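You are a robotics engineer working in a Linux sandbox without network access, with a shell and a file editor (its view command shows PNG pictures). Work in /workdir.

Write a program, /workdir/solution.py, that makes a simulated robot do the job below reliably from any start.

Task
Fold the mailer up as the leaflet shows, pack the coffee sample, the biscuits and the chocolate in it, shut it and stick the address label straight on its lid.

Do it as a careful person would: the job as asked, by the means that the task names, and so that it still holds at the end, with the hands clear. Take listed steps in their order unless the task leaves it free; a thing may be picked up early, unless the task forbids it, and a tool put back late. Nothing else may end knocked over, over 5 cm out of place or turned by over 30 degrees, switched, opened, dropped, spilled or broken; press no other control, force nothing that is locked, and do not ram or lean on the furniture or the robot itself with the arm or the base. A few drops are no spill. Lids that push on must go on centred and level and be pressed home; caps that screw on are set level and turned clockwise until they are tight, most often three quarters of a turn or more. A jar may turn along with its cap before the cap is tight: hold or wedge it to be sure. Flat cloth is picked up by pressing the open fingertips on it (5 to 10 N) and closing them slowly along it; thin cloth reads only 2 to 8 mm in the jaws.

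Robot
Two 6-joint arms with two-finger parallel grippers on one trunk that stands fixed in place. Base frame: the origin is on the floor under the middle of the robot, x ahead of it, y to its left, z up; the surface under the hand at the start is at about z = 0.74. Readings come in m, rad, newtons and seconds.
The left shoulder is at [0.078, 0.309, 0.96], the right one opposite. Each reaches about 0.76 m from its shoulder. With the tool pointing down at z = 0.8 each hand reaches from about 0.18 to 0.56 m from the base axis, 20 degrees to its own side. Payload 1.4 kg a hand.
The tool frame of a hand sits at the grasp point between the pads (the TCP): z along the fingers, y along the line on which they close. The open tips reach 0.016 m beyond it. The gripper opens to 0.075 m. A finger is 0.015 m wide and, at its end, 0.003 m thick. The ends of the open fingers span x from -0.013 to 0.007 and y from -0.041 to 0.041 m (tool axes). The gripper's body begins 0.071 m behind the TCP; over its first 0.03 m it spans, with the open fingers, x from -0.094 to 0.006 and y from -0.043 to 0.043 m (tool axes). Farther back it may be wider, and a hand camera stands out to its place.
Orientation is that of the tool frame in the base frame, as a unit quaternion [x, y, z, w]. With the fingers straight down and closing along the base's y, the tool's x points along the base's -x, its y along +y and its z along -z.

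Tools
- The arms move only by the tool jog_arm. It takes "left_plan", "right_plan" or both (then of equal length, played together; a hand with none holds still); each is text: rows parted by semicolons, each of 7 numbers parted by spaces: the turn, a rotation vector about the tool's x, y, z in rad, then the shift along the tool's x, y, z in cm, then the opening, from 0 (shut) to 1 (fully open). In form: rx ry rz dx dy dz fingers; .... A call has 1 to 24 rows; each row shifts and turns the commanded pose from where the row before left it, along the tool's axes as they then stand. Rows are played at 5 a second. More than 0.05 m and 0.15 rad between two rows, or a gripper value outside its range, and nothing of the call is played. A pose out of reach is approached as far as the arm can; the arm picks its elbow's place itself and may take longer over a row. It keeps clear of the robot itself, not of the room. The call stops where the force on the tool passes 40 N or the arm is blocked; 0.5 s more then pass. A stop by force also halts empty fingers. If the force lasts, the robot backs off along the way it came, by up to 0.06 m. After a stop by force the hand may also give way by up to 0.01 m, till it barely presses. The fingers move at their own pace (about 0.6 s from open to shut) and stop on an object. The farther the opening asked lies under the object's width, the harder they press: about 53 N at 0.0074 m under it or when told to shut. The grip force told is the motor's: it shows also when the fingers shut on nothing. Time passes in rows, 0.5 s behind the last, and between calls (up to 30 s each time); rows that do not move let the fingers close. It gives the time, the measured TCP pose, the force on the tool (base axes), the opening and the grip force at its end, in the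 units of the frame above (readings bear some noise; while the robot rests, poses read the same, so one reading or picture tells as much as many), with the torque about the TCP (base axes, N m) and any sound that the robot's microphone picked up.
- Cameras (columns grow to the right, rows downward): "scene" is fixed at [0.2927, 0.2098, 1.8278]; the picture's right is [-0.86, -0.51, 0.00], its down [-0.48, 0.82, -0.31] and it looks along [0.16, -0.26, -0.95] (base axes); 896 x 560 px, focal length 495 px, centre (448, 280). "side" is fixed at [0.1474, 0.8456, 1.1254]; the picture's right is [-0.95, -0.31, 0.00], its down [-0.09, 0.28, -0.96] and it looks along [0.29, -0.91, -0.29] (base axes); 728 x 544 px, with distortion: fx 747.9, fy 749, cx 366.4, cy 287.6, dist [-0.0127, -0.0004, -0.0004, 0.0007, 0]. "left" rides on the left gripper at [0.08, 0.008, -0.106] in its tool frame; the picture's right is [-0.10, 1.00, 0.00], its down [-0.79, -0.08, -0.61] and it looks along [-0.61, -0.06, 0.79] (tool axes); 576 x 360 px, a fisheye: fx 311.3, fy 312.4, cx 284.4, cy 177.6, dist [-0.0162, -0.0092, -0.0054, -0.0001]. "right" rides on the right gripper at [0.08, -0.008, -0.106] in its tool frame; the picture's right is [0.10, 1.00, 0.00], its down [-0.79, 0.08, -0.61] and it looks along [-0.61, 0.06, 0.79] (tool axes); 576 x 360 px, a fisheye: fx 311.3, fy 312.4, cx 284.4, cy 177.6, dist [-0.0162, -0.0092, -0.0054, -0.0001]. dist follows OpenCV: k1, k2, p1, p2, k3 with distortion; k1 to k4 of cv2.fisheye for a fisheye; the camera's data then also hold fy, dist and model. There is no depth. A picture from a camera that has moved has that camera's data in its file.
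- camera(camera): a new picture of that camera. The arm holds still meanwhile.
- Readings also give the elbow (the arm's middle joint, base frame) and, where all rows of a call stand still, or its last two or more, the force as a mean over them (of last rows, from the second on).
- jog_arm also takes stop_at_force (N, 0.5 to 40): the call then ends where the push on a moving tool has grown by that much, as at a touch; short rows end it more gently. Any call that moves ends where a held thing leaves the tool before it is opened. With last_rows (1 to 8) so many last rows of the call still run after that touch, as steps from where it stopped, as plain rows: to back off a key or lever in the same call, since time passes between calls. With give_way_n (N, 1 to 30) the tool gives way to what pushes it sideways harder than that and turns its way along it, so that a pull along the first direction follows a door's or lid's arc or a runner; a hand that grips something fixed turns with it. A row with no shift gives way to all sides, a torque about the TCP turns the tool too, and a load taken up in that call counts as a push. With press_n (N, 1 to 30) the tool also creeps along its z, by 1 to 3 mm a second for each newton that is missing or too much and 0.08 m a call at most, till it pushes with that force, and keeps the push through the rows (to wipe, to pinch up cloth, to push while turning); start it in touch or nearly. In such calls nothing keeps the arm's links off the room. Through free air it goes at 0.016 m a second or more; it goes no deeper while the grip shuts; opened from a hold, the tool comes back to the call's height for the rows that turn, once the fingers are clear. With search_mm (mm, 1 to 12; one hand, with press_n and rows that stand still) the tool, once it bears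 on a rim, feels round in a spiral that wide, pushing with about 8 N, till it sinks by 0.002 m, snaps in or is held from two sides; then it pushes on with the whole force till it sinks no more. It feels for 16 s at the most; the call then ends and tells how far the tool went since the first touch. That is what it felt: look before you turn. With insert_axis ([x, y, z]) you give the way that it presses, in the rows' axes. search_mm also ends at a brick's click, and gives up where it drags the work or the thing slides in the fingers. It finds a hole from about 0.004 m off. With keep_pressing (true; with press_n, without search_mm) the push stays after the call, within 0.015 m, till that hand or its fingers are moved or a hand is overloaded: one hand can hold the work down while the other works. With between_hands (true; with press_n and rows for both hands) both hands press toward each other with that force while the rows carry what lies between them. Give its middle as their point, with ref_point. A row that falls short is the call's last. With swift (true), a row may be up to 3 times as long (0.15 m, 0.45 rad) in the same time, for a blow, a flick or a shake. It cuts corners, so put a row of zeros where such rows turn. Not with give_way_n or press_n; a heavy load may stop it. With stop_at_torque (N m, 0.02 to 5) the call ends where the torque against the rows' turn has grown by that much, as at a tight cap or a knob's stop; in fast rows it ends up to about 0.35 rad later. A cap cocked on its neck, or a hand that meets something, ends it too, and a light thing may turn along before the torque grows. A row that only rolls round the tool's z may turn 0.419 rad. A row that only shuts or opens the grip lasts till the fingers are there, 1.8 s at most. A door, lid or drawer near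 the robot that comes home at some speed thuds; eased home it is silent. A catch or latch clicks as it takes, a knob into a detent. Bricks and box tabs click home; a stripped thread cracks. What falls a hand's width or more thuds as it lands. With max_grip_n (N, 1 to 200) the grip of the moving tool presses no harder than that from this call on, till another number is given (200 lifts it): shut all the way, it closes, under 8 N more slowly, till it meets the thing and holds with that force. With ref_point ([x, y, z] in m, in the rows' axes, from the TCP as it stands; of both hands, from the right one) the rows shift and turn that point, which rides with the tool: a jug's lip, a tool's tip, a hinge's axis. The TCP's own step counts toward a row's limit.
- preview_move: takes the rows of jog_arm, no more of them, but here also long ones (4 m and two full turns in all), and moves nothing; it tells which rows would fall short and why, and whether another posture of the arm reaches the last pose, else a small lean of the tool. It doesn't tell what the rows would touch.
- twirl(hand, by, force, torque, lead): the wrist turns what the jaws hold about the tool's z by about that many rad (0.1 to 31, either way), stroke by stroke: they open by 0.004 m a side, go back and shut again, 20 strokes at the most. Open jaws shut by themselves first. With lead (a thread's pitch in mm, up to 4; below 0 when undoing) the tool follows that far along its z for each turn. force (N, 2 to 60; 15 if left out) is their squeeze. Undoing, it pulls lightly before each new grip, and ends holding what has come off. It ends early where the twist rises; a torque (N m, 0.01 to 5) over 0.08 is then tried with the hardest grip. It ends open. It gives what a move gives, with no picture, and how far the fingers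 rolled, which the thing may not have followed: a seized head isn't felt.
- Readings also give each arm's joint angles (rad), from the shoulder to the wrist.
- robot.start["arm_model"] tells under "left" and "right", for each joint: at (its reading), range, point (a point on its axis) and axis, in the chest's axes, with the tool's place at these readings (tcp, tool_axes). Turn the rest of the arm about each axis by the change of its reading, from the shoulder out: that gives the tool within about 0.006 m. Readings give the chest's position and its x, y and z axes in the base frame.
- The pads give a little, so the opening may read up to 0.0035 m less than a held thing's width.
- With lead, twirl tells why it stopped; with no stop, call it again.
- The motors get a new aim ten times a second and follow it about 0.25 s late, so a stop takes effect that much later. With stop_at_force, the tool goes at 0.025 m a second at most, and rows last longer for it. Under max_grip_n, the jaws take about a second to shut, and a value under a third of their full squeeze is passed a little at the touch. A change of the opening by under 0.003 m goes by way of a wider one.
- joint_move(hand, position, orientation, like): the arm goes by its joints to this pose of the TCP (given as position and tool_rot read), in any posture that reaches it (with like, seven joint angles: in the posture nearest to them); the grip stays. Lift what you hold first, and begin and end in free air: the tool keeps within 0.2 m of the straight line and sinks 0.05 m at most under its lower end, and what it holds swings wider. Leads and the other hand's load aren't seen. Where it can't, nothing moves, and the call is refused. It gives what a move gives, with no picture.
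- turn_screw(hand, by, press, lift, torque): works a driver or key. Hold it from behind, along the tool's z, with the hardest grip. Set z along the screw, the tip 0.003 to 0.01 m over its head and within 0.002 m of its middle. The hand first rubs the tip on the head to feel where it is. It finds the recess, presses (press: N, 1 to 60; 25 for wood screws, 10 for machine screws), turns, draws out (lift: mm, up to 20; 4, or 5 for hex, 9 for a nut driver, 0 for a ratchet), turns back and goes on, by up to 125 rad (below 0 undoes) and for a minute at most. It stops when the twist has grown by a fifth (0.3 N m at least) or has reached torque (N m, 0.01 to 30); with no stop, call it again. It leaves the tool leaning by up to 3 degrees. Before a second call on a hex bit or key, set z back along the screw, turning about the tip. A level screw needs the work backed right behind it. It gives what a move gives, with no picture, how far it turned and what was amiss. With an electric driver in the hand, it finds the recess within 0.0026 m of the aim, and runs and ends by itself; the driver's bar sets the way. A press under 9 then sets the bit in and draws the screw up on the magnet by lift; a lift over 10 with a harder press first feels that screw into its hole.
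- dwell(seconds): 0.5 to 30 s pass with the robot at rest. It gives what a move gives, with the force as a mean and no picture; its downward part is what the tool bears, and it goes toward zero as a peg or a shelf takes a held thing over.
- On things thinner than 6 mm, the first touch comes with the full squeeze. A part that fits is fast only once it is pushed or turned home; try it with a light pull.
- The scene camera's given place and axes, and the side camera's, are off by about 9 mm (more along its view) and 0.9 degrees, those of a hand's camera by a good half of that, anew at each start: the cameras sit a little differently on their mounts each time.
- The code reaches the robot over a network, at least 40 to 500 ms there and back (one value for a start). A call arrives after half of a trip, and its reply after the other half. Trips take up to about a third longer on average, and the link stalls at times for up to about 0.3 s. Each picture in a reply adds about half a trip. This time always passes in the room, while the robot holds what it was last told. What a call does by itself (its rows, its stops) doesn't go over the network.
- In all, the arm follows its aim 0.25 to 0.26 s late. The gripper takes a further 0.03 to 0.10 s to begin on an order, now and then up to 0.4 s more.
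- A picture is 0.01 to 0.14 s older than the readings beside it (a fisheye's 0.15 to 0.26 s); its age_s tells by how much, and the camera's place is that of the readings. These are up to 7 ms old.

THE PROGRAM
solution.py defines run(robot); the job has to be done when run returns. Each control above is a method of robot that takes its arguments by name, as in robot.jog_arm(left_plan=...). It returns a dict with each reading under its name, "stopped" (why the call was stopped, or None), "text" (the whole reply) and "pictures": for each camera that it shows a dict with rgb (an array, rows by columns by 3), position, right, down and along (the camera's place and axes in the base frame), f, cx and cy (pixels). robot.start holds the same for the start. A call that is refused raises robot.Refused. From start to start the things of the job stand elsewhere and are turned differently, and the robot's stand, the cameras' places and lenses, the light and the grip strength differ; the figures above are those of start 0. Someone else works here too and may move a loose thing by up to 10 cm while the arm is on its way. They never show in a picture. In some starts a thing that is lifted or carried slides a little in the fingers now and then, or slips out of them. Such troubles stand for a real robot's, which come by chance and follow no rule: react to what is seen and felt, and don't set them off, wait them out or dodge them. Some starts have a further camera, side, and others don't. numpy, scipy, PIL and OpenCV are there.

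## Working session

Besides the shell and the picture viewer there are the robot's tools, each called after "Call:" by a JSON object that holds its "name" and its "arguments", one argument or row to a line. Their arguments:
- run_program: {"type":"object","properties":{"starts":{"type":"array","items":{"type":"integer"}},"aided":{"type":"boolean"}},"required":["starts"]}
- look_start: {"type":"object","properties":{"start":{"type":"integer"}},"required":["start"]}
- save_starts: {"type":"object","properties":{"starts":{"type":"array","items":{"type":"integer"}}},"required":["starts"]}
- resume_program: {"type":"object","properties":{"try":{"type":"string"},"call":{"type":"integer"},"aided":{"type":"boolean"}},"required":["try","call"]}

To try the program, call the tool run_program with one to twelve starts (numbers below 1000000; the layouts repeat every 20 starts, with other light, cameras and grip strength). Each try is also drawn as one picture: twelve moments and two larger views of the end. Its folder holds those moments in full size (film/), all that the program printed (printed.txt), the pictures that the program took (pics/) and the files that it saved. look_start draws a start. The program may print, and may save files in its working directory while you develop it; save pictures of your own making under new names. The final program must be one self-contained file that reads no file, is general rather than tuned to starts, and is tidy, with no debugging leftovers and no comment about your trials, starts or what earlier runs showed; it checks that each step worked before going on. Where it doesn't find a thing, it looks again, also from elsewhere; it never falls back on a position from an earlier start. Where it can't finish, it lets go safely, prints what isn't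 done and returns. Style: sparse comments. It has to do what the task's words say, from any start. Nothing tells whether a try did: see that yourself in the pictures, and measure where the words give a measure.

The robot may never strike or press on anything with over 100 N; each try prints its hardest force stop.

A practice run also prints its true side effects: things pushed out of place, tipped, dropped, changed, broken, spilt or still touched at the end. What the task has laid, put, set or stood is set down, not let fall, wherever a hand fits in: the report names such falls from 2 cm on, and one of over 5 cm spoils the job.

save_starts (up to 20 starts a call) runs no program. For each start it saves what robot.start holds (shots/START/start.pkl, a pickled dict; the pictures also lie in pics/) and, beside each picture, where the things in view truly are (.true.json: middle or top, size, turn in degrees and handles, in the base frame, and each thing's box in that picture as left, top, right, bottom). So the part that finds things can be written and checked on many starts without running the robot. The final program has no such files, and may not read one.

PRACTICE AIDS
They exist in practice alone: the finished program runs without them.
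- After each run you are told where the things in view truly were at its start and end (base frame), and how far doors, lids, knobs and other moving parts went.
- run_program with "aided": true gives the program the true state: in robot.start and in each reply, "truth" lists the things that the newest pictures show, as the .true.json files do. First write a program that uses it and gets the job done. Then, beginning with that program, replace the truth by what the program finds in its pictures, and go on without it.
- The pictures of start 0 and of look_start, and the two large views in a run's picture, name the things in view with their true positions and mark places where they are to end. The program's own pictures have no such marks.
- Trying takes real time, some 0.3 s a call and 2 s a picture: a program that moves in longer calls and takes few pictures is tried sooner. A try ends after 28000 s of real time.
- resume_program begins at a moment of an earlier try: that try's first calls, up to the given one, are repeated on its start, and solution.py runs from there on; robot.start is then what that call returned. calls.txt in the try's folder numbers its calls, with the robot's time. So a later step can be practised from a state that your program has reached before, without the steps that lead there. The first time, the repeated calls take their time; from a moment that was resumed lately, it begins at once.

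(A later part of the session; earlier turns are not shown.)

```bash
cd /workdir; cat src/rig.py; cat src/job.py
```

```text
class Failed(Exception):
    pass


TIP = vec(0, 0, 0.016)
OPEN = 0.075
FRICTION = np.radians([0.3, 0.72, 0.58, 0.46, 0.4, 0.47])
PLAY = np.radians([0.12, 0.05, 0.05, 0.2, 0.2, 0.6])
STIFFNESS = vec(75, 75, 75, 12, 12, 10)
FLEX = np.radians([0, 0.06, 0.04, 0.45, 0.5, 0])
# Calibration of an arm: joint offsets, shift and tilt of its base, shift and turn of its camera, wrist flex.
CAL_SIGMA = np.r_[[0.012, 0.02, 0.02, 0.04, 0.04, 0.06], [0.01] * 3, [0.008] * 3, [0.004] * 3, [0.007] * 3, [0.003] * 2]


def tool(web, lean=0.0, toward=None):
    """Fingers down with their webs at one heading, then leant to point toward another (degrees)."""
    toward = web if toward is None else toward
    return rot(rz(toward)[:, 1], -lean) @ rz(web) @ DOWN


def at_tip(p, R, tip=TIP):
    return pose(np.asarray(p, float) - R @ tip, R)


@dataclass
class Step:
    """A true pose of the tool, the force to exert there, the opening, and the speed of the way to it."""
    pose: np.ndarray
    push: tuple = (0, 0, 0)
    width: float = None
    speed: float = None


class Arm:
    def __init__(self, name, start):
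        self.name, self.side = name, SIDES[name]
        self.chain = Chain(start["arm_model"][name], np.array(start["chest position"]))
        self.cal, self.load = np.zeros(len(CAL_SIGMA)), np.zeros((0, 4))
        self.holding = self.leaving = None
        self.take(start)
        self.grip = min(1.0, self.width / OPEN)
        self.rebase()

    def take(self, reply):
        self.read = pose(reply[self.name + "_position"], Rot.from_quat(reply[self.name + "_tool_rot"]).as_matrix())
        self.q = self.chain.ik(self.read)[0]
        self.width = reply[self.name + "_grip_width"]
        self.force = np.array(reply[self.name + "_force"])

    def rebase(self, sent=None):
        self.sent, self.aim, self.lead, self.push = self.read if sent is None else sent, self.read, np.zeros(6), np.zeros(3)

    def error(self, q, cal=None):
        """The motion that takes the tool from where it is read to where it is."""
        cal = self.cal if cal is None else cal
        T, pts, axes = self.chain.frames(q)
        masses = np.array([(pts[1] + pts[2]) / 2, (pts[2] + pts[3]) / 2, pts[3], apply(T, (-0.04, 0, -0.11))])
        lever = masses[None] - pts[:, None]
        torque = 9.81 * (lever[..., 0] * axes[:, None, 1] - lever[..., 1] * axes[:, None, 0])
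        load = (torque * vec(1.4, 1.0, 0.5, 1.0) * (np.arange(6)[:, None] <= vec(1, 2, 3, 5))).sum(1)
        flex = FLEX + np.r_[0, 0, 0, cal[18:20], 0]
        base = pose(pts[0]) @ twist(cal[6:12]) @ pose(-pts[0])
        return base @ self.chain.fk(q + cal[:6] + flex * load) @ inv(T)

    def true(self, read):
        return self.error(self.chain.ik(read)[0]) @ read

    def as_read(self, goal):
        read = goal
        for _ in range(4):
            read = inv(self.error(self.chain.ik(read)[0])) @ goal
        return read

    @property
    def pose(self):
        return self.true(self.read)

    @property
    def goal(self):
        return self.true(self.aim)

    @property
    def tip(self):
        return apply(self.pose, TIP)

    @contextlib.contextmanager
    def carrying(self, balls):
        self.load = balls
        try:
            yield
        finally:
            self.load = balls[:0]

    def room(self, goal):
        return self.chain.ik(self.as_read(goal))[1]

    def bent(self, aim, push, lead=0):
        """The motion from a pose as read to the command that pushes there, with the joints led on by their friction."""
        q = self.chain.ik(aim)[0]
        T, points, axes = self.chain.frames(q)
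        return self.chain.fk(q + lead + np.cross(axes, apply(T, TIP) - points) @ push / STIFFNESS) @ inv(T)

    def row(self, aim, lead, grip):
        self.aim, self.lead, self.grip = aim, lead, grip
        return self.bent(aim, self.push, lead) @ aim, grip


def plans(arms, rows):
    """The arguments of a call for rows that hold a commanded pose and an opening for each arm."""
    out = {}
    for arm, column in zip(arms, zip(*rows)):
        poses = [arm.sent] + [T for T, _ in column]
        steps = [inv(A) @ B for A, B in zip(poses, poses[1:])]
        numbers = [[*rotvec(T[:3, :3]), *T[:3, 3] * 100, grip] for T, (_, grip) in zip(steps, column)]
        out[arm.name + "_plan"] = ";".join(" ".join("%.5f" % x for x in row) for row in numbers)
    return out


class Rig:
    """Both arms and the cameras. Without a robot it only pretends to move, for rehearsals."""

    def __init__(self, robot):
        self.robot = robot
        self.arms = {name: Arm(name, robot.start) for name in HANDS}
        self.left, self.right = self.arms["left"], self.arms["right"]
        self.scene_cal, self.covers = np.zeros(6), []
        self.heard = ""

    def other(self, arm):
        return self.left if arm is self.right else self.right

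    def call(self, tool, **arguments):
        try:
            reply = getattr(self.robot, tool)(**arguments)
        except self.robot.Refused as e:
            raise Failed(f"a call was refused: {e}")
        self.heard += reply["text"]
        return reply

    def play(self, commands, **options):
        """Plays lists of commanded poses and openings."""
        if self.robot is None:
            for arm in commands:
                arm.read, arm.width = arm.aim, arm.grip * OPEN
            return
        todo, spare = list(zip(*commands.values())), 8
        while todo:
            rows, sent = [], [a.sent for a in commands]
            while todo and len(rows) < 24:
                parts = int((np.array([gap(S, T) for S, (T, _) in zip(sent, todo[0])]) / (0.048, 0.145)).max()) + 1
                rows.append([(blend(S, T, 1 / parts), grip) for S, (T, grip) in zip(sent, todo[0])])
                sent = [T for T, _ in rows[-1]]
                todo = todo[parts == 1:]
            # A row that falls short would shift all later ones unnoticed, so it is left out.
            if max(distance(arm.sent, T) for row in rows for arm, (T, _) in zip(commands, row)) > 0.008:
                short = re.findall(r"fall short: row (\d+)", self.call("preview_move", **plans(commands, rows))["text"])
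                if short:
                    k = min(map(int, short))
                    rows, todo, spare = rows[:k - 1], rows[k:] + todo, spare - 1
            stopped = None
            if rows:
                reply = self.call("jog_arm", **plans(commands, rows), **options)
                stopped = reply["stopped"]
                for arm, (T, _) in zip(commands, rows[-1]):
                    arm.sent = T
                for arm in self.arms.values():
                    arm.take(reply)
            if stopped and "left the tool" in stopped and spare > 0:
                others = {a: (a.sent, a.grip) for a in self.arms.values() if a not in commands}
                for arm in self.arms.values():
                    arm.sent = arm.read
                near = np.argmin([sum(gap(a.read, T)[0] for a, (T, _) in zip(commands, row)) for row in rows])
                todo = [(*row, *others.values()) for row in rows[near:] + todo]
                commands, spare = [*commands, *others], spare - 2
            elif stopped or spare < 0:
                for arm in self.arms.values() if stopped else commands:
                    arm.rebase(None if stopped else arm.sent)
                raise Failed(f"a move ended early: {stopped or 'the arm has no room'}")

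    def move(self, paths, speed=0.16, spin=24.0, settle=False):
        """Takes the arms together through their lists of steps or true poses."""
        paths = {a: [s if isinstance(s, Step) else Step(s) for s in (p if isinstance(p, list) else [p])] for a, p in paths.items()}
        marks = {a: [(a.aim, a.push, a.grip)] for a in paths}
        for k in range(max(map(len, paths.values()))):
            legs, n = {}, 1
            for a, path in paths.items():
                step, (aim, push, grip) = path[min(k, len(path) - 1)], marks[a][-1]
                goal = a.as_read(step.pose)
                legs[a] = aim, goal, push, np.array(step.push, float), grip if step.width is None else step.width / OPEN
                shift, turn = gap(aim, goal)
                n = max(n, 5 * shift / (step.speed or speed), 5 * np.degrees(turn) / spin, np.abs(step.push - push).max() / 4)
            n = int(np.ceil(n - 0.1))
            for a, (aim, goal, push, force, grip) in legs.items():
                marks[a] += [(blend(aim, goal, s), push + s * (force - push), grip) for s in np.arange(1, n + 1) / n]
        joints = {a: a.chain.ik(np.array([m[0] for m in marks[a]])) for a in paths}
        for a, (_, room) in joints.items():
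            if room[1:].min() < min(0.01, room[0] - 0.005):
                raise Failed(f"the {a.name} arm cannot reach {np.round(marks[a][-1][0][:3, 3], 3)}")
        rows = {a: [] for a in paths}
        for a, (q, _) in joints.items():
            for (aim, a.push, grip), change in zip(marks[a][1:], np.diff(q, axis=0)):
                rows[a].append(a.row(aim, np.clip(a.lead + 6 * change, -FRICTION, FRICTION), grip))
        self.play(rows)
        if settle:
            self.settle(*paths)

    def settle(self, *arms, within=0.0008):
        """Takes up what friction has left between the aim and the reading."""
        for _ in range(4):
            rows = {}
            for a in arms:
                shift, turn = gap(a.aim, a.read)
                if shift > within or turn > 0.008:
                    miss = a.chain.ik(a.aim)[0] - a.q
                    pulling = miss * (a.lead + miss) > 0.5 * FRICTION * np.abs(miss)
                    lead = np.where(pulling, a.lead + miss, 0.8 * FRICTION * np.sign(miss))
                    lead = np.clip(np.where(np.abs(miss) > 0.0012, lead, a.lead), -3 * FRICTION, 3 * FRICTION)
                    rows[a] = [a.row(a.aim, lead, a.grip)]
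            if not rows:
                return
            self.play(rows)

    def set_width(self, arm, width, **options):
        self.play({arm: [arm.row(arm.aim, arm.lead, width / OPEN)]}, **options)

    def wait(self, seconds):
        if self.robot:
            self.call("dwell", seconds=seconds)

    def grip(self, arm, least, most):
        """Shuts the fingers and makes sure that they hold something of that width."""
        self.set_width(arm, 0)
        note("  gripped", arm.name, arm.width * 1e3) if self.robot else None
        if self.robot and not least <= arm.width <= most:
            raise Failed(f"the {arm.name} hand missed its grip")

    def look(self, arm=None):
        """A picture from a hand or the scene camera, placed where the camera truly is."""
        name = arm.name if arm else "scene"
        view = View(self.call("camera", camera=name)["pictures"][name])
        view.told, view.hand = view.T, arm and arm.name
        if arm:
            view.q, view.tool, view.width = arm.q, arm.read, arm.width
        view.T, balls = self.placed(view), []
        for each in self.arms.values():
            _, _, centres, radii = arm_balls(each, each.read, each.width)
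            balls.append(np.c_[apply(each.error(each.q), centres), radii])
        view.prepare(np.concatenate(balls), self.covers)
        return view

    def placed(self, view, cal=None):
        if view.hand is None:
            return view.told @ twist(self.scene_cal if cal is None else cal)
        arm = self.arms[view.hand]
        cal = arm.cal if cal is None else cal
        return arm.error(view.q, cal) @ view.told @ twist(cal[12:18])


def pad(turn, width, side):
    """The end of the inner pad of that finger which stands toward the given direction."""
    return vec(0.001, np.sign(turn[:, 1] @ side) * width / 2, 0.016)


class Bench:
    """What is known of the table, and the ways of bringing a hand to work on it."""

    def __init__(self, rig, frame):
        self.rig, self.frame, self.angles = rig, frame, dict.fromkeys(NAMES, 0.0)
        self.things, self.packs, self.stowed, self.locked = {}, {}, [], set()
        self.board, self.board_shift, self.shut = None, np.zeros(3), False
        self.label, self.pinched, self.labelled = None, None, False
        self.views, self.lack, self.retry = [], 0.0, 0

    def observe(self, *parts, hands=HANDS):
        """Looks where the mailer is and how the given parts stand. Returns how far it has moved."""
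        if self.rig.robot is None:
            return 0.0
        self.views = [self.rig.look()] + [self.rig.look(self.rig.arms[hand]) for hand in hands]
        frame, angles, agree, seen = self.track(self.angles, self.loose_parts() if self.shut and parts else parts, 0)
        if agree < max(60, 0.6 * seen):
            self.views = [self.rig.look(eye) for eye in (None, *self.rig.arms.values())]
            back = min(self.angles["back"], 48)
            guesses = [angles, {**self.angles, "floor": 0}] + [{**self.angles, "back": back, "floor": back}] * self.may_tip()
            frame, angles, agree, seen = max((self.track(guess, self.loose_parts(), 12) for guess in guesses), key=lambda t: t[2] - 0.4 * t[3])
            if agree < max(60, 0.45 * seen):
                raise Failed("the mailer is not seen clearly")
        moved, self.frame, self.angles = distance(frame, self.frame), frame, angles
        if self.shut:
            self.angles.update(shut_at(np.clip(angles["back"], 80, 91)))
        return moved

    def may_tip(self):
        return not self.locked and bool(self.angles["back"] > 10)

    def loose_parts(self):
        return ["shut", "front"] if self.shut else [part for part in PARTS if "wing" in part or part.split()[0] not in self.locked]

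    def track(self, angles, parts, habit):
        return track(self.views, self.frame, angles, parts, habit)

    def survey(self, views):
        """Notes the packs, the label and what else stands on the table."""
        for view in views:
            if "board" not in self.things or not view.hand:
                self.see_board(view)
            for name in PACKS:
                if name not in self.stowed and (name not in self.packs or not view.hand):
                    self.see_pack(view, name)
            if self.pinched is None and (self.label is None or not view.hand):
                self.see_label(view)
            if not view.hand:
                leaflet = find_leaflet(view)
                if leaflet is not None:
                    self.things["leaflet"] = cuboid("leaflet", leaflet @ LEANING, LEAFLET, 0.015)
                for k, outline in enumerate(find_clutter(view)):
                    self.things[k] = block("clutter", pose((0, 0, TABLE + 0.03)), outline, 0.03, 0.005)

    def see_board(self, view):
        frame = find_solid(view, view.evidence("board"), BOARD, TABLE + BOARD[2] / 2, (0.5, 0), (0.25, 0.55), range(0, 180, 4))
        if frame is not None:
            self.put_board(frame)
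        return frame is not None

    def put_board(self, frame):
        self.board, self.things["board"] = frame, cuboid("board", frame, BOARD, 0.006)
        self.rig.covers = [self.things["board"]]

    def see_pack(self, view, name, **where):
        frame = find_pack(view, name, TABLE + BOARD[2], **where)
        if frame is not None:
            on_board = "board" in self.things and block_gaps([self.things["board"]], frame[:3, 3] * (1, 1, 0) + TABLE * UP)[0] < 0.005
            bottom = self.bed_height(name) if self.inside(frame) else TABLE + on_board * BOARD[2]
            if abs(bottom - TABLE - BOARD[2]) > 0.002:
                frame = find_pack(view, name, bottom, frame[:2, 3], (0.05, 0.05))
        if frame is not None:
            self.packs[name] = frame
        return frame is not None

    def see_label(self, view, **where):
        frame = find_label(view, **where)
        if frame is not None:
            self.label = frame
            self.things["feeder"] = cuboid("feeder", frame @ pose((0.041, 0, -FEEDER[2] / 2)), FEEDER, 0.012)
        return frame is not None

    def inside(self, frame):
        return self.angles["left inner"] > 80 and (np.abs(apply(inv(self.frame), frame[:3, 3])[:2]) < (0.059, 0.085)).all()

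    def bed_height(self, name):
        return TABLE + 2 * HALF + sum(PACKS[other][2] for other in self.stowed if other != name)

    def blocks(self, angles={}, without=(), margin=0.005, frame=None):
        card = card_blocks(self.frame if frame is None else frame, {**self.angles, **angles}, margin)
        packs = [cuboid(name, T, PACKS[name], margin) for name, T in self.packs.items()]
        return [TABLE_BLOCK, *(b for b in [*self.things.values(), *card, *packs] if b[0] not in without)]

    def touch(self, at, turn, tip=TIP, width=0.0, give=(0, 0, 0), push=(0, 0, 0), speed=None, angles={}, without=(), frame=None):
        """A touch given in the mailer's frame."""
        T = self.frame if frame is None else frame
        return Touch(apply(T, at), T[:3, :3] @ turn, self.blocks(angles, without, frame=frame), vec(*tip), width, give, T[:3, :3] @ push, speed, angles)

    def touch_at(self, frame, at, turn, **options):
        """A touch given in another frame than the mailer's."""
        T = inv(self.frame) @ frame
        return self.touch(apply(T, at), T[:3, :3] @ turn, **options)

    def on(self, name, point, angles={}):
        """Where a point of the flat blank (mm) lies once the creases are bent."""
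        return apply(fold({**self.angles, **angles})[NAMES.index(name)], vec(*point) / 1000)

    def clearance(self, arm, steps=None):
        other = self.rig.other(arm)
        return Clearance(arm, other, ([Step(other.goal)] if other.holding else []) if steps is None else steps)

    def plan(self, arm, choices, others=None, supple=15.0, limit=0.007):
        """The steps of the first choice of touches that has room, else of the one that lacks least."""
        best, clearance = None, self.clearance(arm, others)
        for k, touches in enumerate(choices):
            steps, (lack, what) = fit_path(clearance, touches, supple)
            if best is None or lack < best[0]:
                best, self.planned = (lack, what, steps, k), touches
            if lack < 0.002:
                break
        note("  plan", sys._getframe(1).f_code.co_name, sys._getframe(2).f_code.co_name, arm.name, "lack %.1f" % (best[0] * 1e3), best[1], "choice", best[3]) if VERBOSE or self.rig.robot and best[0] > 0.002 else None
        if best[0] > limit:
            raise Failed(f"the {arm.name} hand has no room ({best[1]})")
        self.lack = max(self.lack, best[0])
        return best[2]

    def choose(self, task, options):
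        """The first option with which a rehearsal of the task finds room, else the one with which it lacks least."""
        best, failure = None, Failed("there is no room on the table")
        for k, option in enumerate(options):
            twin = copy.deepcopy(self, {id(self.rig.robot): None, id(self.views): []})
            twin.lack = 0.0
            try:
                task(twin, *option)
            except Failed as e:
                failure = e
                note("   option", k, show(option), e) if VERBOSE else None
                continue
            if best is None or twin.lack + 0.0002 * k < best[0]:
                best = twin.lack + 0.0002 * k, option, k
            if best[0] < 0.002 + 0.0004 * k:
                break
        if best is None:
            raise failure
        note(" chose", task.__name__, best[2], show(best[1]), "lack %.1f" % (best[0] * 1e3)) if self.rig.robot or VERBOSE else None
        return best[1]

    def perform(self, task, options):
        return task(self, *self.choose(task, options))

    def until(self, done, act, what, parts=(), tries=3, keep=None):
        """Repeats an act until a look at the given parts shows its result; starts afresh after a mishap."""
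        why = "it did not take"
        for k in range(tries):
            if done():
                return
            try:
                self.retry = k
                act()
                self.observe(*parts)
            except Failed as e:
                if self.rig.robot is None:
                    raise
                why = e
                note("MISHAP", what, e)
                self.clear(keep if self.angles["back"] > 75 and k % 3 < 2 else None)
                self.observe(*parts)
        if not done():
            raise Failed(f"{what} ({why})")

    def go(self, arm, step, settle=True, ahead=()):
        """Takes a hand to a step by a free way, and the other hand out of the way of that and the steps ahead."""
        step, other = step if isinstance(step, Step) else Step(step), self.rig.other(arm)
        self.let_go(arm)
        width = arm.grip * OPEN if step.width is None else step.width
        if not other.holding and gap(other.goal, parked(other))[0] > 0.02 and ahead is not None:
            reads = other.aim[None]
            if self.clearance(other, [step, *ahead]).lack(reads, other.error(other.q)[None], other.width, [TABLE_BLOCK])[0][-2] > -0.01:
                self.park(other)
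        way = [step.pose]
        if self.rig.robot:
            way = find_way(self.clearance(arm, [Step(other.goal)]), step.pose, width, self.blocks(margin=0.012))
            if way is None:
                raise Failed(f"the {arm.name} hand has no free way")
            self.rig.move({arm: [Step(T, width=width) for T in way]}, speed=0.22, spin=32, settle=settle)
        else:
            self.rig.play({arm: [arm.row(arm.as_read(step.pose), arm.lead, width / OPEN)]})

    def park(self, arm):
        if gap(arm.goal, parked(arm))[0] > 0.02:
            try:
                self.go(arm, parked(arm), settle=False, ahead=None)
            except Failed:
                self.rig.move({arm: arm.goal @ pose((0, 0, -0.05))}, speed=0.06)
                self.go(arm, parked(arm), settle=False, ahead=None)

    def approach(self, arm, choices, look=None, **options):
        """Plans and goes to the first step; anew, if the work is then seen to lie elsewhere. Returns the other steps."""
        look, moved = look or (lambda: self.observe(hands=[arm.name])), 1.0
        for _ in range(5):
            steps = self.plan(arm, choices(), **options)
            self.go(arm, steps[0], ahead=steps[1:])
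            if moved < 0.008 or self.rig.other(arm).holding:
                return steps[1:]
            moved = look()
            if moved < 0.001:
                return steps[1:]
        raise Failed("the work does not lie still")

    def work(self, arm, choices, spots, force=20):
        """Like approach, with the other hand pressing the mailer down at one of the spots (u, v, opening)."""
        other, moved = self.rig.other(arm), 1.0
        for _ in range(5):
            steps = self.plan(arm, choices(), [])
            swept = list({b[1].tobytes(): b for t in self.planned for b in self.blocks(t.angles) + self.blocks()}.values())
            if other.holding and any(np.linalg.norm(apply(inv(self.frame), other.tip)[:2] - s[:2]) < 0.012 for s in spots):
                T = other.holding.pose
                stay = Touch(apply(T, TIP), T[:3, :3], swept, TIP, other.holding.width, (0, 0, 0))
                if fit_path(self.clearance(other, steps), [stay])[1][0] < 0.004:
                    self.go(arm, steps[0])
                    return steps[1:]

            def touches(u, v, width, web):
                path = [self.touch((u, v, z), tool(web, 10), TIP, width, (0, 40, 80)) for z in (0.03, 0.005)]
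                return [path[0], replace(path[1], blocks=swept)]

            outward = self.outward(other)
            above, down = self.plan(other, [touches(*spot, outward + turn) for spot in spots for turn in (0, 10)], steps, 0.1)
            self.let_go(other)
            self.go(arm, steps[0])
            self.go(other, above, ahead=None)
            if moved < 0.008 or (moved := self.observe()) < 0.001:
                self.press(other, down, TABLE + 2 * HALF, force)
                return steps[1:]
        raise Failed("the mailer does not lie still")

    def outward(self, arm):
        """The heading, in the mailer's frame, in which an arm reaches for it."""
        return heading(self.frame[:3, :3].T @ (self.frame[:3, 3] - arm.chain.point[0]))

    def press(self, arm, step, height, force):
        ends = apply(step.pose, [(x, 0, 0.016) for x in (-0.0055, 0.0065)])
        T = pose((height - ends[:, 2].min()) * UP) @ step.pose
        self.rig.move({arm: [Step(pose(0.004 * UP) @ T, speed=0.05), Step(T, -3 * UP, speed=0.007), Step(T, -force * UP)]})
        arm.holding = step

    def pinch(self, arm, steps, least=0.001, most=0.005):
        """Goes on to a grip on the card; the hand will later leave the way it came."""
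        arm.holding = Step(arm.goal, width=steps[0].width)
        self.rig.move({arm: steps[0]}, speed=0.08)
        self.rig.settle(arm, within=0.0015)
        arm.leaving = inv(arm.goal) @ arm.holding.pose
        self.rig.grip(arm, least, most)

    def let_go(self, *arms):
        for arm in (arm for arm in arms if arm.holding):
            self.rig.move({arm: arm.goal})
            if arm.leaving is not None:
                self.rig.set_width(arm, min(arm.holding.width, 0.035), max_grip_n=200)
            away = pose(0.025 * UP) @ arm.goal if arm.leaving is None else arm.goal @ arm.leaving
            arm.holding = arm.leaving = None
            self.rig.move({arm: away}, speed=0.09)

    def clear(self, keep=None):
        """Lets go, and takes the hands out of the way, but for one that is to keep its grip."""
        for arm in sorted(self.rig.arms.values(), key=lambda a: a.holding is not None):
            squeezing = arm.width > arm.grip * OPEN + 0.001
            if not (arm is keep and arm.holding and squeezing):
                if squeezing and not arm.holding:
                    self.rig.set_width(arm, min(arm.width + 0.02, OPEN), max_grip_n=200)
                self.let_go(arm)
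                self.park(arm)
```

```bash
cd /workdir; cat src/fold.py
```

```text
class Folding(Bench):
    def room(self):
        """A function that gives the gap between the mailer, in a frame, and the other things."""
        rim = rim_points(fold(self.angles))[::2]
        things = [BEAM_BLOCK, *self.things.values(), *(cuboid(n, T, PACKS[n], 0) for n, T in self.packs.items() if n not in self.stowed)]
        return lambda T: block_gaps(things, apply(T, rim)).min()

    def places(self, x, y, yaw, count=30):
        """Frames near a preferred one to which the mailer slides without touching anything; its own counts as nearer."""
        room = self.room()
        frames = [on_table(x + 0.02 * i, y + 0.025 * j, yaw + 9 * k) for i in range(-3, 5) for j in range(-6, 7) for k in range(-3, 4)]
        frames = sorted(frames + [self.frame], key=lambda T: distance(T, on_table(x, y, yaw)) - 0.03 * (T is self.frame))
        need = min(0.008, room(self.frame) - 0.002)
        free = (T for T in frames if T is self.frame or room(T) > 0.012 and all(room(blend(self.frame, T, s / 8)) > need for s in range(1, 8)))
        return itertools.islice(free, count)

    def rolled(self, side):
        return self.angles[f"{side} inner"] > 85

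    def take_side(self, hand, side, place=None, **to):
        """Grips a side's finished wall, or else its back ear; then slides the mailer to a place, or turns the ear to new angles."""
        arm, name, point = self.rig.arms[hand], f"{side} back ear", (90, SIDES[side] * 119, 0)
        end = {**self.angles, **to}
        sweep = end["back"] - end["floor"] - self.angles["back"] + self.angles["floor"]

        def touches(lean):
            turn, at = tool(0, lean), self.on(name, point)
            above = at - 0.04 * turn[:, 2]
            if self.rolled(side):
                at = vec(0.0012 * lean - 0.032, SIDES[side] * 0.0897, 0.042)
                above = at + 0.048 * UP
            path = [self.touch(p, turn, width=0.04) for p in (above, at)]
            if not to:
                return path + [self.touch(at, turn, frame=blend(self.frame, place, s), without=(name, *side_parts(side))) for s in (0.33, 0.67, 1)]
            for share in np.linspace(0, 1, 7)[1:]:
                angles = {k: self.angles[k] + share * (to[k] - self.angles[k]) for k in to}
                path.append(self.touch(self.on(name, point, angles), tool(0, lean + share * sweep), push=-7 * UP, angles=angles, without=(name,)))
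            return path

        leans = np.clip(10, 3 - sweep, 52 - sweep) + vec(0, 4, -5, 8) if to else (52, 46, 40, 25) if self.rolled(side) else (10, 20, 0, 30, 40)
        if not self.rig.other(arm).holding:
            self.park(self.rig.other(arm))
        steps = self.approach(arm, lambda: map(touches, leans))
        self.pinch(arm, steps, *((0.006, 0.013) if self.rolled(side) else (0.001, 0.005)))
        self.take_over(arm)
        self.rig.move({arm: steps[1:]}, speed=0.06, spin=20, settle=not to)
        self.frame = self.frame if to else place
        self.angles.update(to)

    def take_over(self, arm, force=7):
        if self.rig.other(arm).holding:
            self.rig.move({arm: Step(arm.goal, -force * UP)})
            self.park(self.rig.other(arm))

    def handles(self, *rest):
        sides = [side for side in HANDS if self.rolled(side)] or [side for side in HANDS if self.angles[f"{side} back ear"] > 75]
        return [(hand, side, *rest) for hand, side in sorted(itertools.product(HANDS, sides), key=lambda h: h[0] != h[1])]

    def bring(self, place):
        def slide():
            self.let_go(*self.rig.arms.values())
            self.perform(Folding.take_side, self.handles(place))
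            self.let_go(*self.rig.arms.values())

        parts = ["floor", "back"] if self.may_tip() else ["back"] if self.locked else []
        self.until(lambda: distance(self.frame, place) < 0.012, slide, "the mailer could not be moved", parts)

    def fold_back_ear(self, hand, side):
        arm, name, s = self.rig.arms[hand], f"{side} back ear", SIDES[side]
        hinge, out, spots = vec(0.09, s * 0.09, 0), vec(0, s, 0), [(0.092, -s * v, 0.05) for v in (0.04, 0.02, 0.06)]
        self.turn_up([name], lambda: self.lift_edge(arm, name, hinge, out, 0.054, spots, 3.0),
                     lambda: self.fold_over(arm, name, hinge, out, 0.036 - 0.005 * (self.retry % 3), 0.054, spots, force=2.6))

    def turn_up(self, parts, lift, lay_over):
        name = parts[0]

        def act():
            if self.angles[name] < 12:
                lift()
                self.observe(*parts)
            if self.angles[name] >= 12:
                self.level()
                lay_over()

        self.until(lambda: self.angles[name] > 80, act, f"the {name} flap does not stand", parts, tries=5)

    def level(self):
        """Sets the mailer on its floor again if the lid's weight has tipped it back."""
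        if self.angles["floor"] > 8:
            self.perform(lambda job, hand, side: job.take_side(hand, side, floor=0), self.handles())
            self.let_go(*self.rig.arms.values())
            self.observe("floor", "back")

    def fold_back(self, place):
        self.bring(place)
        for side in HANDS:
            self.fold_back_ear(side, side)
        self.clear()
        ways = list(itertools.product((0, 0.03, 0.05), HANDS))
        self.until(lambda: self.angles["back"] > 36, lambda: self.perform(Folding.swing_back_wall, ways), "the back wall does not stand", ["back", "lid"])

    def swing_back_wall(self, onward, hand):
        """Turns the back wall up by its ears, hand over hand; half way, the mailer can slide on to where the lid lay."""
        arm, other = self.rig.arms[hand], self.rig.arms[opposite(hand)]
        if self.angles["back"] < 33 or onward:
            self.take_side(other.name, other.name, back=50, floor=0)
            if onward:
                shift, held = pose((onward, 0, 0)), other.goal
                if self.room()(shift @ self.frame) < 0.008:
                    raise Failed("the mailer has no room")
                self.rig.move({other: [Step(held, -4 * UP), Step(shift @ held, -4 * UP), Step(shift @ held, -7 * UP)]}, speed=0.05)
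                self.frame, self.lack = shift @ self.frame, max(self.lack, 0.003)
            self.observe("back", hands=[hand])
        self.take_side(hand, hand, back=97, floor=0)
        hinge = self.frame @ pose((0.059, 0, 0))
        grasp = inv(hinge) @ arm.goal
        self.rig.wait(1)
        self.rig.move({arm: [Step(hinge @ pose(0 * UP, rot((0, 1, 0), a)) @ grasp, -4 * UP) for a in (13, 26, 39, 52)]}, speed=0.06, spin=25)
        self.angles["back"] = 45.0
        self.let_go(arm)

    def fold_front(self, place, hand):
        self.bring(place)
        arm, s, ears = self.rig.arms[hand], SIDES[hand], [f"{side} front ear" for side in (hand, opposite(hand))]
        spots = [(0.034, -s * v, 0.028) for v in (0.04, 0.05, 0.03)]

        def lay_over():
            self.fold_over(arm, "front", vec(-0.059, s * 0.05, 0), vec(-1, 0, 0), 0.053, 0.07, spots, 3.0, 18, 3.0, 35, (s * 90, -s * 15))
            self.angles.update(dict.fromkeys(ears, -42.0))

        self.turn_up(["front", "floor", "back", *ears], lambda: self.raise_front(arm), lay_over)
        for name, side in zip(ears, (hand, opposite(hand))):
            self.until(lambda: self.angles[name] > 72, lambda: self.sweep_ear(side), f"the {name} is not folded in", [name, "front"])
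        self.clear()
        self.observe("floor", "back")

    def edge_touch(self, arm, name, point, angles, aside, back=0.0, **options):
        """A pinch on the front wall or the tuck flap from its free edge, with the hand leant toward its own side."""
        turn = fold({**self.angles, **angles})[NAMES.index(name), :3, :3] @ rot((0, point[0], 0), 90) @ tool(-arm.side * 90, aside)
        return self.touch(self.on(name, point, angles) - back * turn[:, 2], turn, angles=angles, **options)

    def raise_front(self, arm):
        """The other hand tips the mailer back, so that this one can pinch the front wall and bend it up against the table."""
        other = self.rig.other(arm)
        if not other.holding or self.angles["floor"] < 20:
            self.let_go(other)
            self.take_side(other.name, other.name, floor=self.angles["back"] - 3)
            self.observe("floor")

        def touches(aside, slope):
            def at(floor, front, back=0, **options):
                return self.edge_touch(arm, "front", (-111, arm.side * 45, 0), dict(floor=floor, front=front), aside, back, **options)

            floor = self.angles["floor"]
            path = [replace(at(floor, slope - floor, back, width=0.045), blocks=self.blocks()) for back in (0.04, 0)]
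            stages = [(share * floor, 60 + share * (slope - floor - 60), 3 - 3 * share) for share in (0.75, 0.5, 0.25, 0)]
            stages += [(0, 72, 5), (0, 84, 5), (0, 56, 2)]
            return path + [at(a, b, push=-force * UP, without=("front",)) for a, b, force in stages] + [at(0, 56, 0.04, width=0.035, without=("front",))]

        steps = self.approach(arm, lambda: (touches(aside, slope) for slope in (46, 52) for aside in (15, 30, 0)))
        self.pinch(arm, steps)
        self.take_over(arm, 0)
        self.rig.move({arm: steps[1:-1]}, speed=0.07, spin=20)
        self.angles.update(floor=0.0, front=42.0)
        self.let_go(arm)

    def webs(self, arm, out):
        """The two headings of the webs for closing along a direction, the easier first."""
        return sorted(heading(out) + vec(90, -90), key=lambda web: abs(wrap(web - self.outward(arm))))

    def lift_edge(self, arm, name, hinge, out, radius, spots, lift, to=55):
        """Raises a flat panel by pressing a corner of one pad against its free edge and following its arc."""
        axis, edge, force, width = np.cross(out, UP), hinge + radius * out, 4 + lift, 0.045

        def touches(web, tilt):
            turn = tool(web, 8, heading(-out)) @ rot((0, 1, 0), tilt)
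            turn = rz(4 * np.sign(tilt * turn[:, 0] @ axis)) @ turn
            how = dict(turn=turn, tip=pad(turn, width, out) - vec(0.0055 * np.sign(tilt), 0, 0), width=width)
            path = [self.touch(edge + 0.007 * out + z * UP, speed=0.04, **how) for z in (0.025, 0.005)]
            how.update(without=(name,))
            for off, down, inward, speed in ((6, 5, 0, 0.006), (6, 2, 0, 0.01), (-3, 2, 3, 0.006), (-3, 9, 3, 0.01),
                                             (-1, 5, force + 1, 0.003), (0, 0, force, 0.001)):
                path.append(self.touch(edge + off / 1000 * out, push=-down * UP - inward * out, speed=speed, **how))
            for a in np.linspace(0, to, 6)[1:]:
                R = rot(axis, a)
                push = R @ (min(a / 20, 1) * lift * UP - force * out)
                path.append(self.touch(hinge + radius * R @ out, push=push, speed=0.015, angles={name: a}, **how))
            return path + [self.touch(hinge + radius * R @ out + 0.02 * out, angles={name: 0.5 * to}, **how)]

        steps = self.work(arm, lambda: (touches(web, tilt) for tilt in (-4, -14, 6, -24, 16, -34) for web in self.webs(arm, out)), spots)
        self.rig.move({arm: steps}, speed=0.08)
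        self.angles[name] = 0.5 * to - 4

    def fold_over(self, arm, name, hinge, out, radius, edge, spots, force, press=6, seconds=0.5, lean=40, late=(0, 0)):
        """Gets under a raised panel, lays it right over and presses the crease; late is a roll and a lean aside on the way."""
        axis, start = np.cross(out, UP), self.angles[name]

        def touches(web):
            def turn(a):
                roll, aside = np.interp(a, (30, 110), (0, 1)) * vec(*late)
                return rot(-out, aside) @ tool(web + roll, np.interp(a, (35, 135), (lean, 12)), heading(-out))

            def along(a, push=0, shown=None):
                R = rot(axis, a)
                at = hinge + R @ (radius * out - 0.004 * UP)
                return self.touch(at, turn(a), push=R @ UP * push, angles={name: shown or a}, give=(15, 20, 30), without=(name,))

            near, low = np.cos(np.radians(start)), max(0, edge * np.sin(np.radians(start)) - 0.022)
            way = (edge * near + 0.014, low + 0.03), (edge * near + 0.011, low + 0.006), (radius * near + 0.008, 0.6 * low + 0.005)
            path = [self.touch(hinge + r * out + z * UP, turn(0), give=(15, 20, 30), without=(name,) * (k == 2)) for k, (r, z) in enumerate(way)]
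            path += [along(max(a, start), force) for a in (20, 45, 65, 85, 110)]
            path += [replace(along(a), push=self.frame[:3, :3] @ (-force * out - down * UP)) for a, down in ((130, 1), (150, 3), (165, 6), (172, press))]
            return path + [along(a, 0, max(a, 95)) for a in (150, 120, 90, 70)]

        steps = self.work(arm, lambda: map(touches, self.webs(arm, out)), spots)
        self.rig.move({arm: steps[:-4]}, speed=0.07, spin=30)
        st(arm, self.frame, "over")
        self.rig.wait(seconds)
        self.rig.move({arm: steps[-4:]}, speed=0.1, spin=30)
        self.angles[name] = 95.0

    def sweep_ear(self, side, to=153):
        """Swings a front ear of the standing wall inward with the closed fingers."""
        arm, name, s = self.rig.arms[side], f"{side} front ear", SIDES[side]

        def along(a, off=6, height=14, force=0.0, shown=None):
            angles = {"front": min(self.angles["front"], 92), name: a}
            at, face = (self.on(name, (-59 - height, s * 132, z - off), angles) for z in (0, 1))
            turn = tool(s * np.interp(a, (0, 170), (45, 0)), np.interp(a, (0, 90, 170), (32, 18, 0)), -s * min(a, 90) * 0.7)
            return self.touch(at, turn, give=(15, 20, 50), push=force * unit(face - at), angles={**angles, name: shown or a})

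        def touches():
            now = self.angles[name]
            path = [along(now, off=18, height=height) for height in (85, 14)]
            path += [along(a, force=2) for a in np.linspace(now + 10, to, 9)]
            return [path + [along(a, shown=max(a, 88)) for a in (140, 110, 80)] + [along(80, off=12, height=85, shown=88)]]

        steps = self.work(arm, touches, [(u, -s * v, 0.06) for u in (0.01, 0.025) for v in (0.035, 0.045)], 18)
        self.rig.move({arm: steps[:-4]}, speed=0.07, spin=30)
        self.rig.wait(0.5)
        self.rig.move({arm: steps[-4:]}, speed=0.1, spin=30)
        self.angles[name] = 88.0

    def fold_side(self, place, side):
        """One hand holds the mailer by its far side while the other rolls this side's walls in over the ears."""
        far = opposite(side)
        other = self.rig.arms[far]

        def act():
            if not other.holding and self.rolled(far):
                self.take_side(far, far, place)
            elif not other.holding:
                self.level()
                self.bring(place)
                self.level()
                self.take_side(far, far, back=90)
            self.rig.move({other: Step(other.goal, -7 * UP)})
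            self.observe("back", side)
            if not self.locked and self.retry % 3 != 1:
                self.right_front(self.rig.arms[side])
            if self.roll_of(side)[0] < 35:
                self.raise_side(side)
                self.observe("back", side)
            if self.roll_of(side)[0] >= 35:
                self.roll_side(side)

        def done():
            if not self.rolled(side):
                self.locked.discard(side)
            return side in self.locked

        self.until(done, act, f"the {side} wall is not locked", [side], 6, other)
        self.angles.update({f"{side} front ear": 90.0, f"{side} back ear": 90.0})
        self.clear()
        self.observe("back", "front", "lid")

    def wall_touches(self, arm, name, stages, aside, lean, v=0, frame=None):
        """Closed fingers outside the front or back wall, at (height, distance, wall angle, force) in turn."""
        s = 1 if name == "back" else -1
        turn = rot((0, s, 0), lean) @ tool(-arm.side * 90, aside)
        return [self.touch(self.on(name, (s * (113 + up), v, -off), {name: angle}), turn, give=(0, 10, 15), push=(-s * force, 0, 0),
                           without=(name, "lid", "tuck") * (off < 9), frame=frame) for up, off, angle, force in stages]

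    def right_front(self, arm):
        """Pushes the front wall quite upright, since the ears of a leaning wall stand too high for the sides to roll over."""
        now = min(self.angles["front"], 86)
        stages = (27, 25, now, 0), (2, 12, now, 0), (2, 4, 88, 1), (2, 3, 93, 3), (2, 14, now, 0)
        steps = self.plan(arm, (self.wall_touches(arm, "front", stages, aside, lean, arm.side * 35) for lean in (20, 12, 30, 5) for aside in (30, 40, 20, 48)))
        self.go(arm, steps[0])
        self.rig.move({arm: steps[1:]}, speed=0.04)
        self.angles["front"] = 90.0

    def roll_of(self, side):
        outer, top, inner = (self.angles[name] for name in side_parts(side))
        return outer, top + inner

    def side_touch(self, side, outer, roll, radius, off, aside, width, finger, force=0.0, give=(10, 12, 0), shift=(0, 0), free=False, lean=20, u=-5, part=2):
        """A pad's end (finger 1: the inner one) at a place on a side's inner wall, or on its outer one (part 0)."""
        s, parts = SIDES[side], side_parts(side)
        angles = dict(zip(parts, (outer, min(0.8 * roll, 90), roll - min(0.8 * roll, 90))))
        p, face = (self.on(parts[part], 1000 * PANELS[parts[part]][1] + (u, s * radius, z - off), angles) for z in (0, 1))
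        swing, inward = rot((1, 0, 0), -s * aside), vec(0, -s, 0)
        turn = swing @ tool(0, lean)
        at = p - (shift[0] * swing @ UP + shift[1] * inward) / 1000
        return self.touch(at, turn, pad(turn, width, finger * inward), width, give, force * unit(face - p), angles=angles, without=() if free else parts)

    def raise_side(self, side, tilt=12):
        """The other hand tilts the mailer so that a finger gets under this side's edge and can bend it up and over."""
        arm, s, flat = self.rig.arms[side], SIDES[side], self.frame
        other, (start, bent) = self.rig.other(arm), self.roll_of(side)
        pivot, grasp = vec(0, -s * 0.0932, -HALF), inv(flat) @ other.goal
        path, holds = [], []
        for outer, roll, shift, share in ((0, 0, (-12, 18), 1), (0, 0, (28, 16), 1), (0, 0, (28, 0), 1),
                                          (13, 10, (28, -2), 0.5), (31, 10, (28, -2), 0), (max(35, 50 - start), 10, (28, -2), 0)):
            self.frame = flat @ pose(pivot, rot((1, 0, 0), s * share * tilt)) @ pose(-pivot)
            path.append(self.side_touch(side, start + outer, bent + roll, 68, 0, 22 + share * tilt, 0.055, -1, roll / 10, shift=shift, free=shift[1] > 0))
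            holds.append((self.frame, Step(self.frame @ grasp, other.push)))
        self.frame = flat
        for outer, roll, aside, force in ((68, 15, 15, 1.5), (80, 15, 10, 1.5), (91, 25, 10, 1.5), (91, 55, 18, 1.5), (91, 88, 22, 1.5),
                                          (88, 60, 18, 0), (70, 48, 14, 0), (50, 40, 12, 0)):
            path.append(self.side_touch(side, outer, max(roll, bent), 40, 2, aside, 0.045, -1, force))
        path.append(self.side_touch(side, 48, 40, 95, 8, 12, 0.045, -1))
        steps = self.plan(arm, [path], [holds[0][1], holds[-1][1]])
        self.rig.move({other: holds[0][1]}, speed=0.05, spin=12, settle=True)
        try:
            self.frame = holds[0][0]
            self.go(arm, steps[0])
        finally:
            self.frame = flat
        self.rig.move({arm: steps[1:3]}, speed=0.05)
        self.rig.move({arm: steps[3:5], other: [hold for _, hold in holds[3:5]]}, speed=0.05, spin=12)
        self.rig.move({arm: steps[5:-4]}, speed=0.06)
        self.rig.move({arm: steps[-4:]}, speed=0.08)
        self.angles.update(zip(side_parts(side), (50, 44, 2)))

    def roll_side(self, side):
        """One finger rolls the inner wall over while the other backs the outer wall; the palm then seats the tabs."""
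        rig, arm, (start, bent) = self.rig, self.rig.arms[side], self.roll_of(side)

        def touches(lean):
            how = dict(lean=lean, u=1.2 * lean - 29)
            if bent > 160:
                path = [self.side_touch(side, start, bent, radius, 14, 0, 0.04, 1, **how) for radius in (-15, 40)]
            elif bent > 85:
                path = [self.side_touch(side, outer, bent, radius, off, 40, OPEN, -1, part=0, free=off > 5, **how)
                        for outer, radius, off in ((start, 90, 14), (start, 55, 14), (start, 55, 3), (start / 2 + 46, 55, 2), (92, 55, 2))]
            else:
                path = [self.side_touch(side, start, bent, radius, 25, 15, 0.07, 1, free=True, **how) for radius in (85, 42)]
                for outer, roll, off in ((start + 5, bent, 4.5), (75, bent + 5, 4.5), (91, 60, 3.5), (91, 80, 2), (91, 100, 2)):
                    path.append(self.side_touch(side, max(outer, start), max(roll, bent), 45, off, 15, 0.07, 1, 1.5, (6, 6, 0), **how))
            for roll, radius, width, aside in ((115, 47, 0.06, 10), (135, 50, 0.05, 5), (152, 50, 0.038, 0), (168, 48, 0.025, 0), (180, 46, 0.014, 0)):
                if roll > min(bent, 175) - 15:
                    how["lean"] = np.interp(roll, (100, 168), (lean, 40))
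                    path.append(self.side_touch(side, 90, roll, radius, 2, aside, width, 1, 2, (0, 0, 0), **how))
            return path + [replace(path[-1], at=path[-1].at - 0.013 * UP, push=-16 * UP, blocks=[TABLE_BLOCK])]

        *steps, seated = self.approach(arm, lambda: map(touches, (36, 30)))
        rig.heard, above = "", steps[-1].pose
        rig.move({arm: steps}, speed=0.05, spin=30)
        for squeeze, force in ((5, 12), (3, 16), (9, 20)):
            rig.set_width(arm, 0, max_grip_n=squeeze)
            rig.move({arm: [Step(seated.pose, -force / 2 * UP), Step(seated.pose, -force * UP)]}, speed=0.015)
            st(arm, self.frame, "seat " + str(rig.heard.count("click")))
            rig.move({arm: seated.pose})
            if rig.robot is None or rig.heard.count("click") >= 2:
                break
            rig.set_width(arm, 0.015, max_grip_n=200)
            rig.move({arm: above}, speed=0.04)
        locked = rig.robot is None or "click" in rig.heard
        rig.set_width(arm, 0.03 if locked else 0.07, max_grip_n=200)
        rig.move({arm: pose(0.06 * UP) @ above}, speed=0.1)
        self.angles.update(zip(side_parts(side), ROLLED if locked else (66, 45, 72)))
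        if locked:
            self.locked.add(side)
            self.angles.update(front=86, back=85)
```

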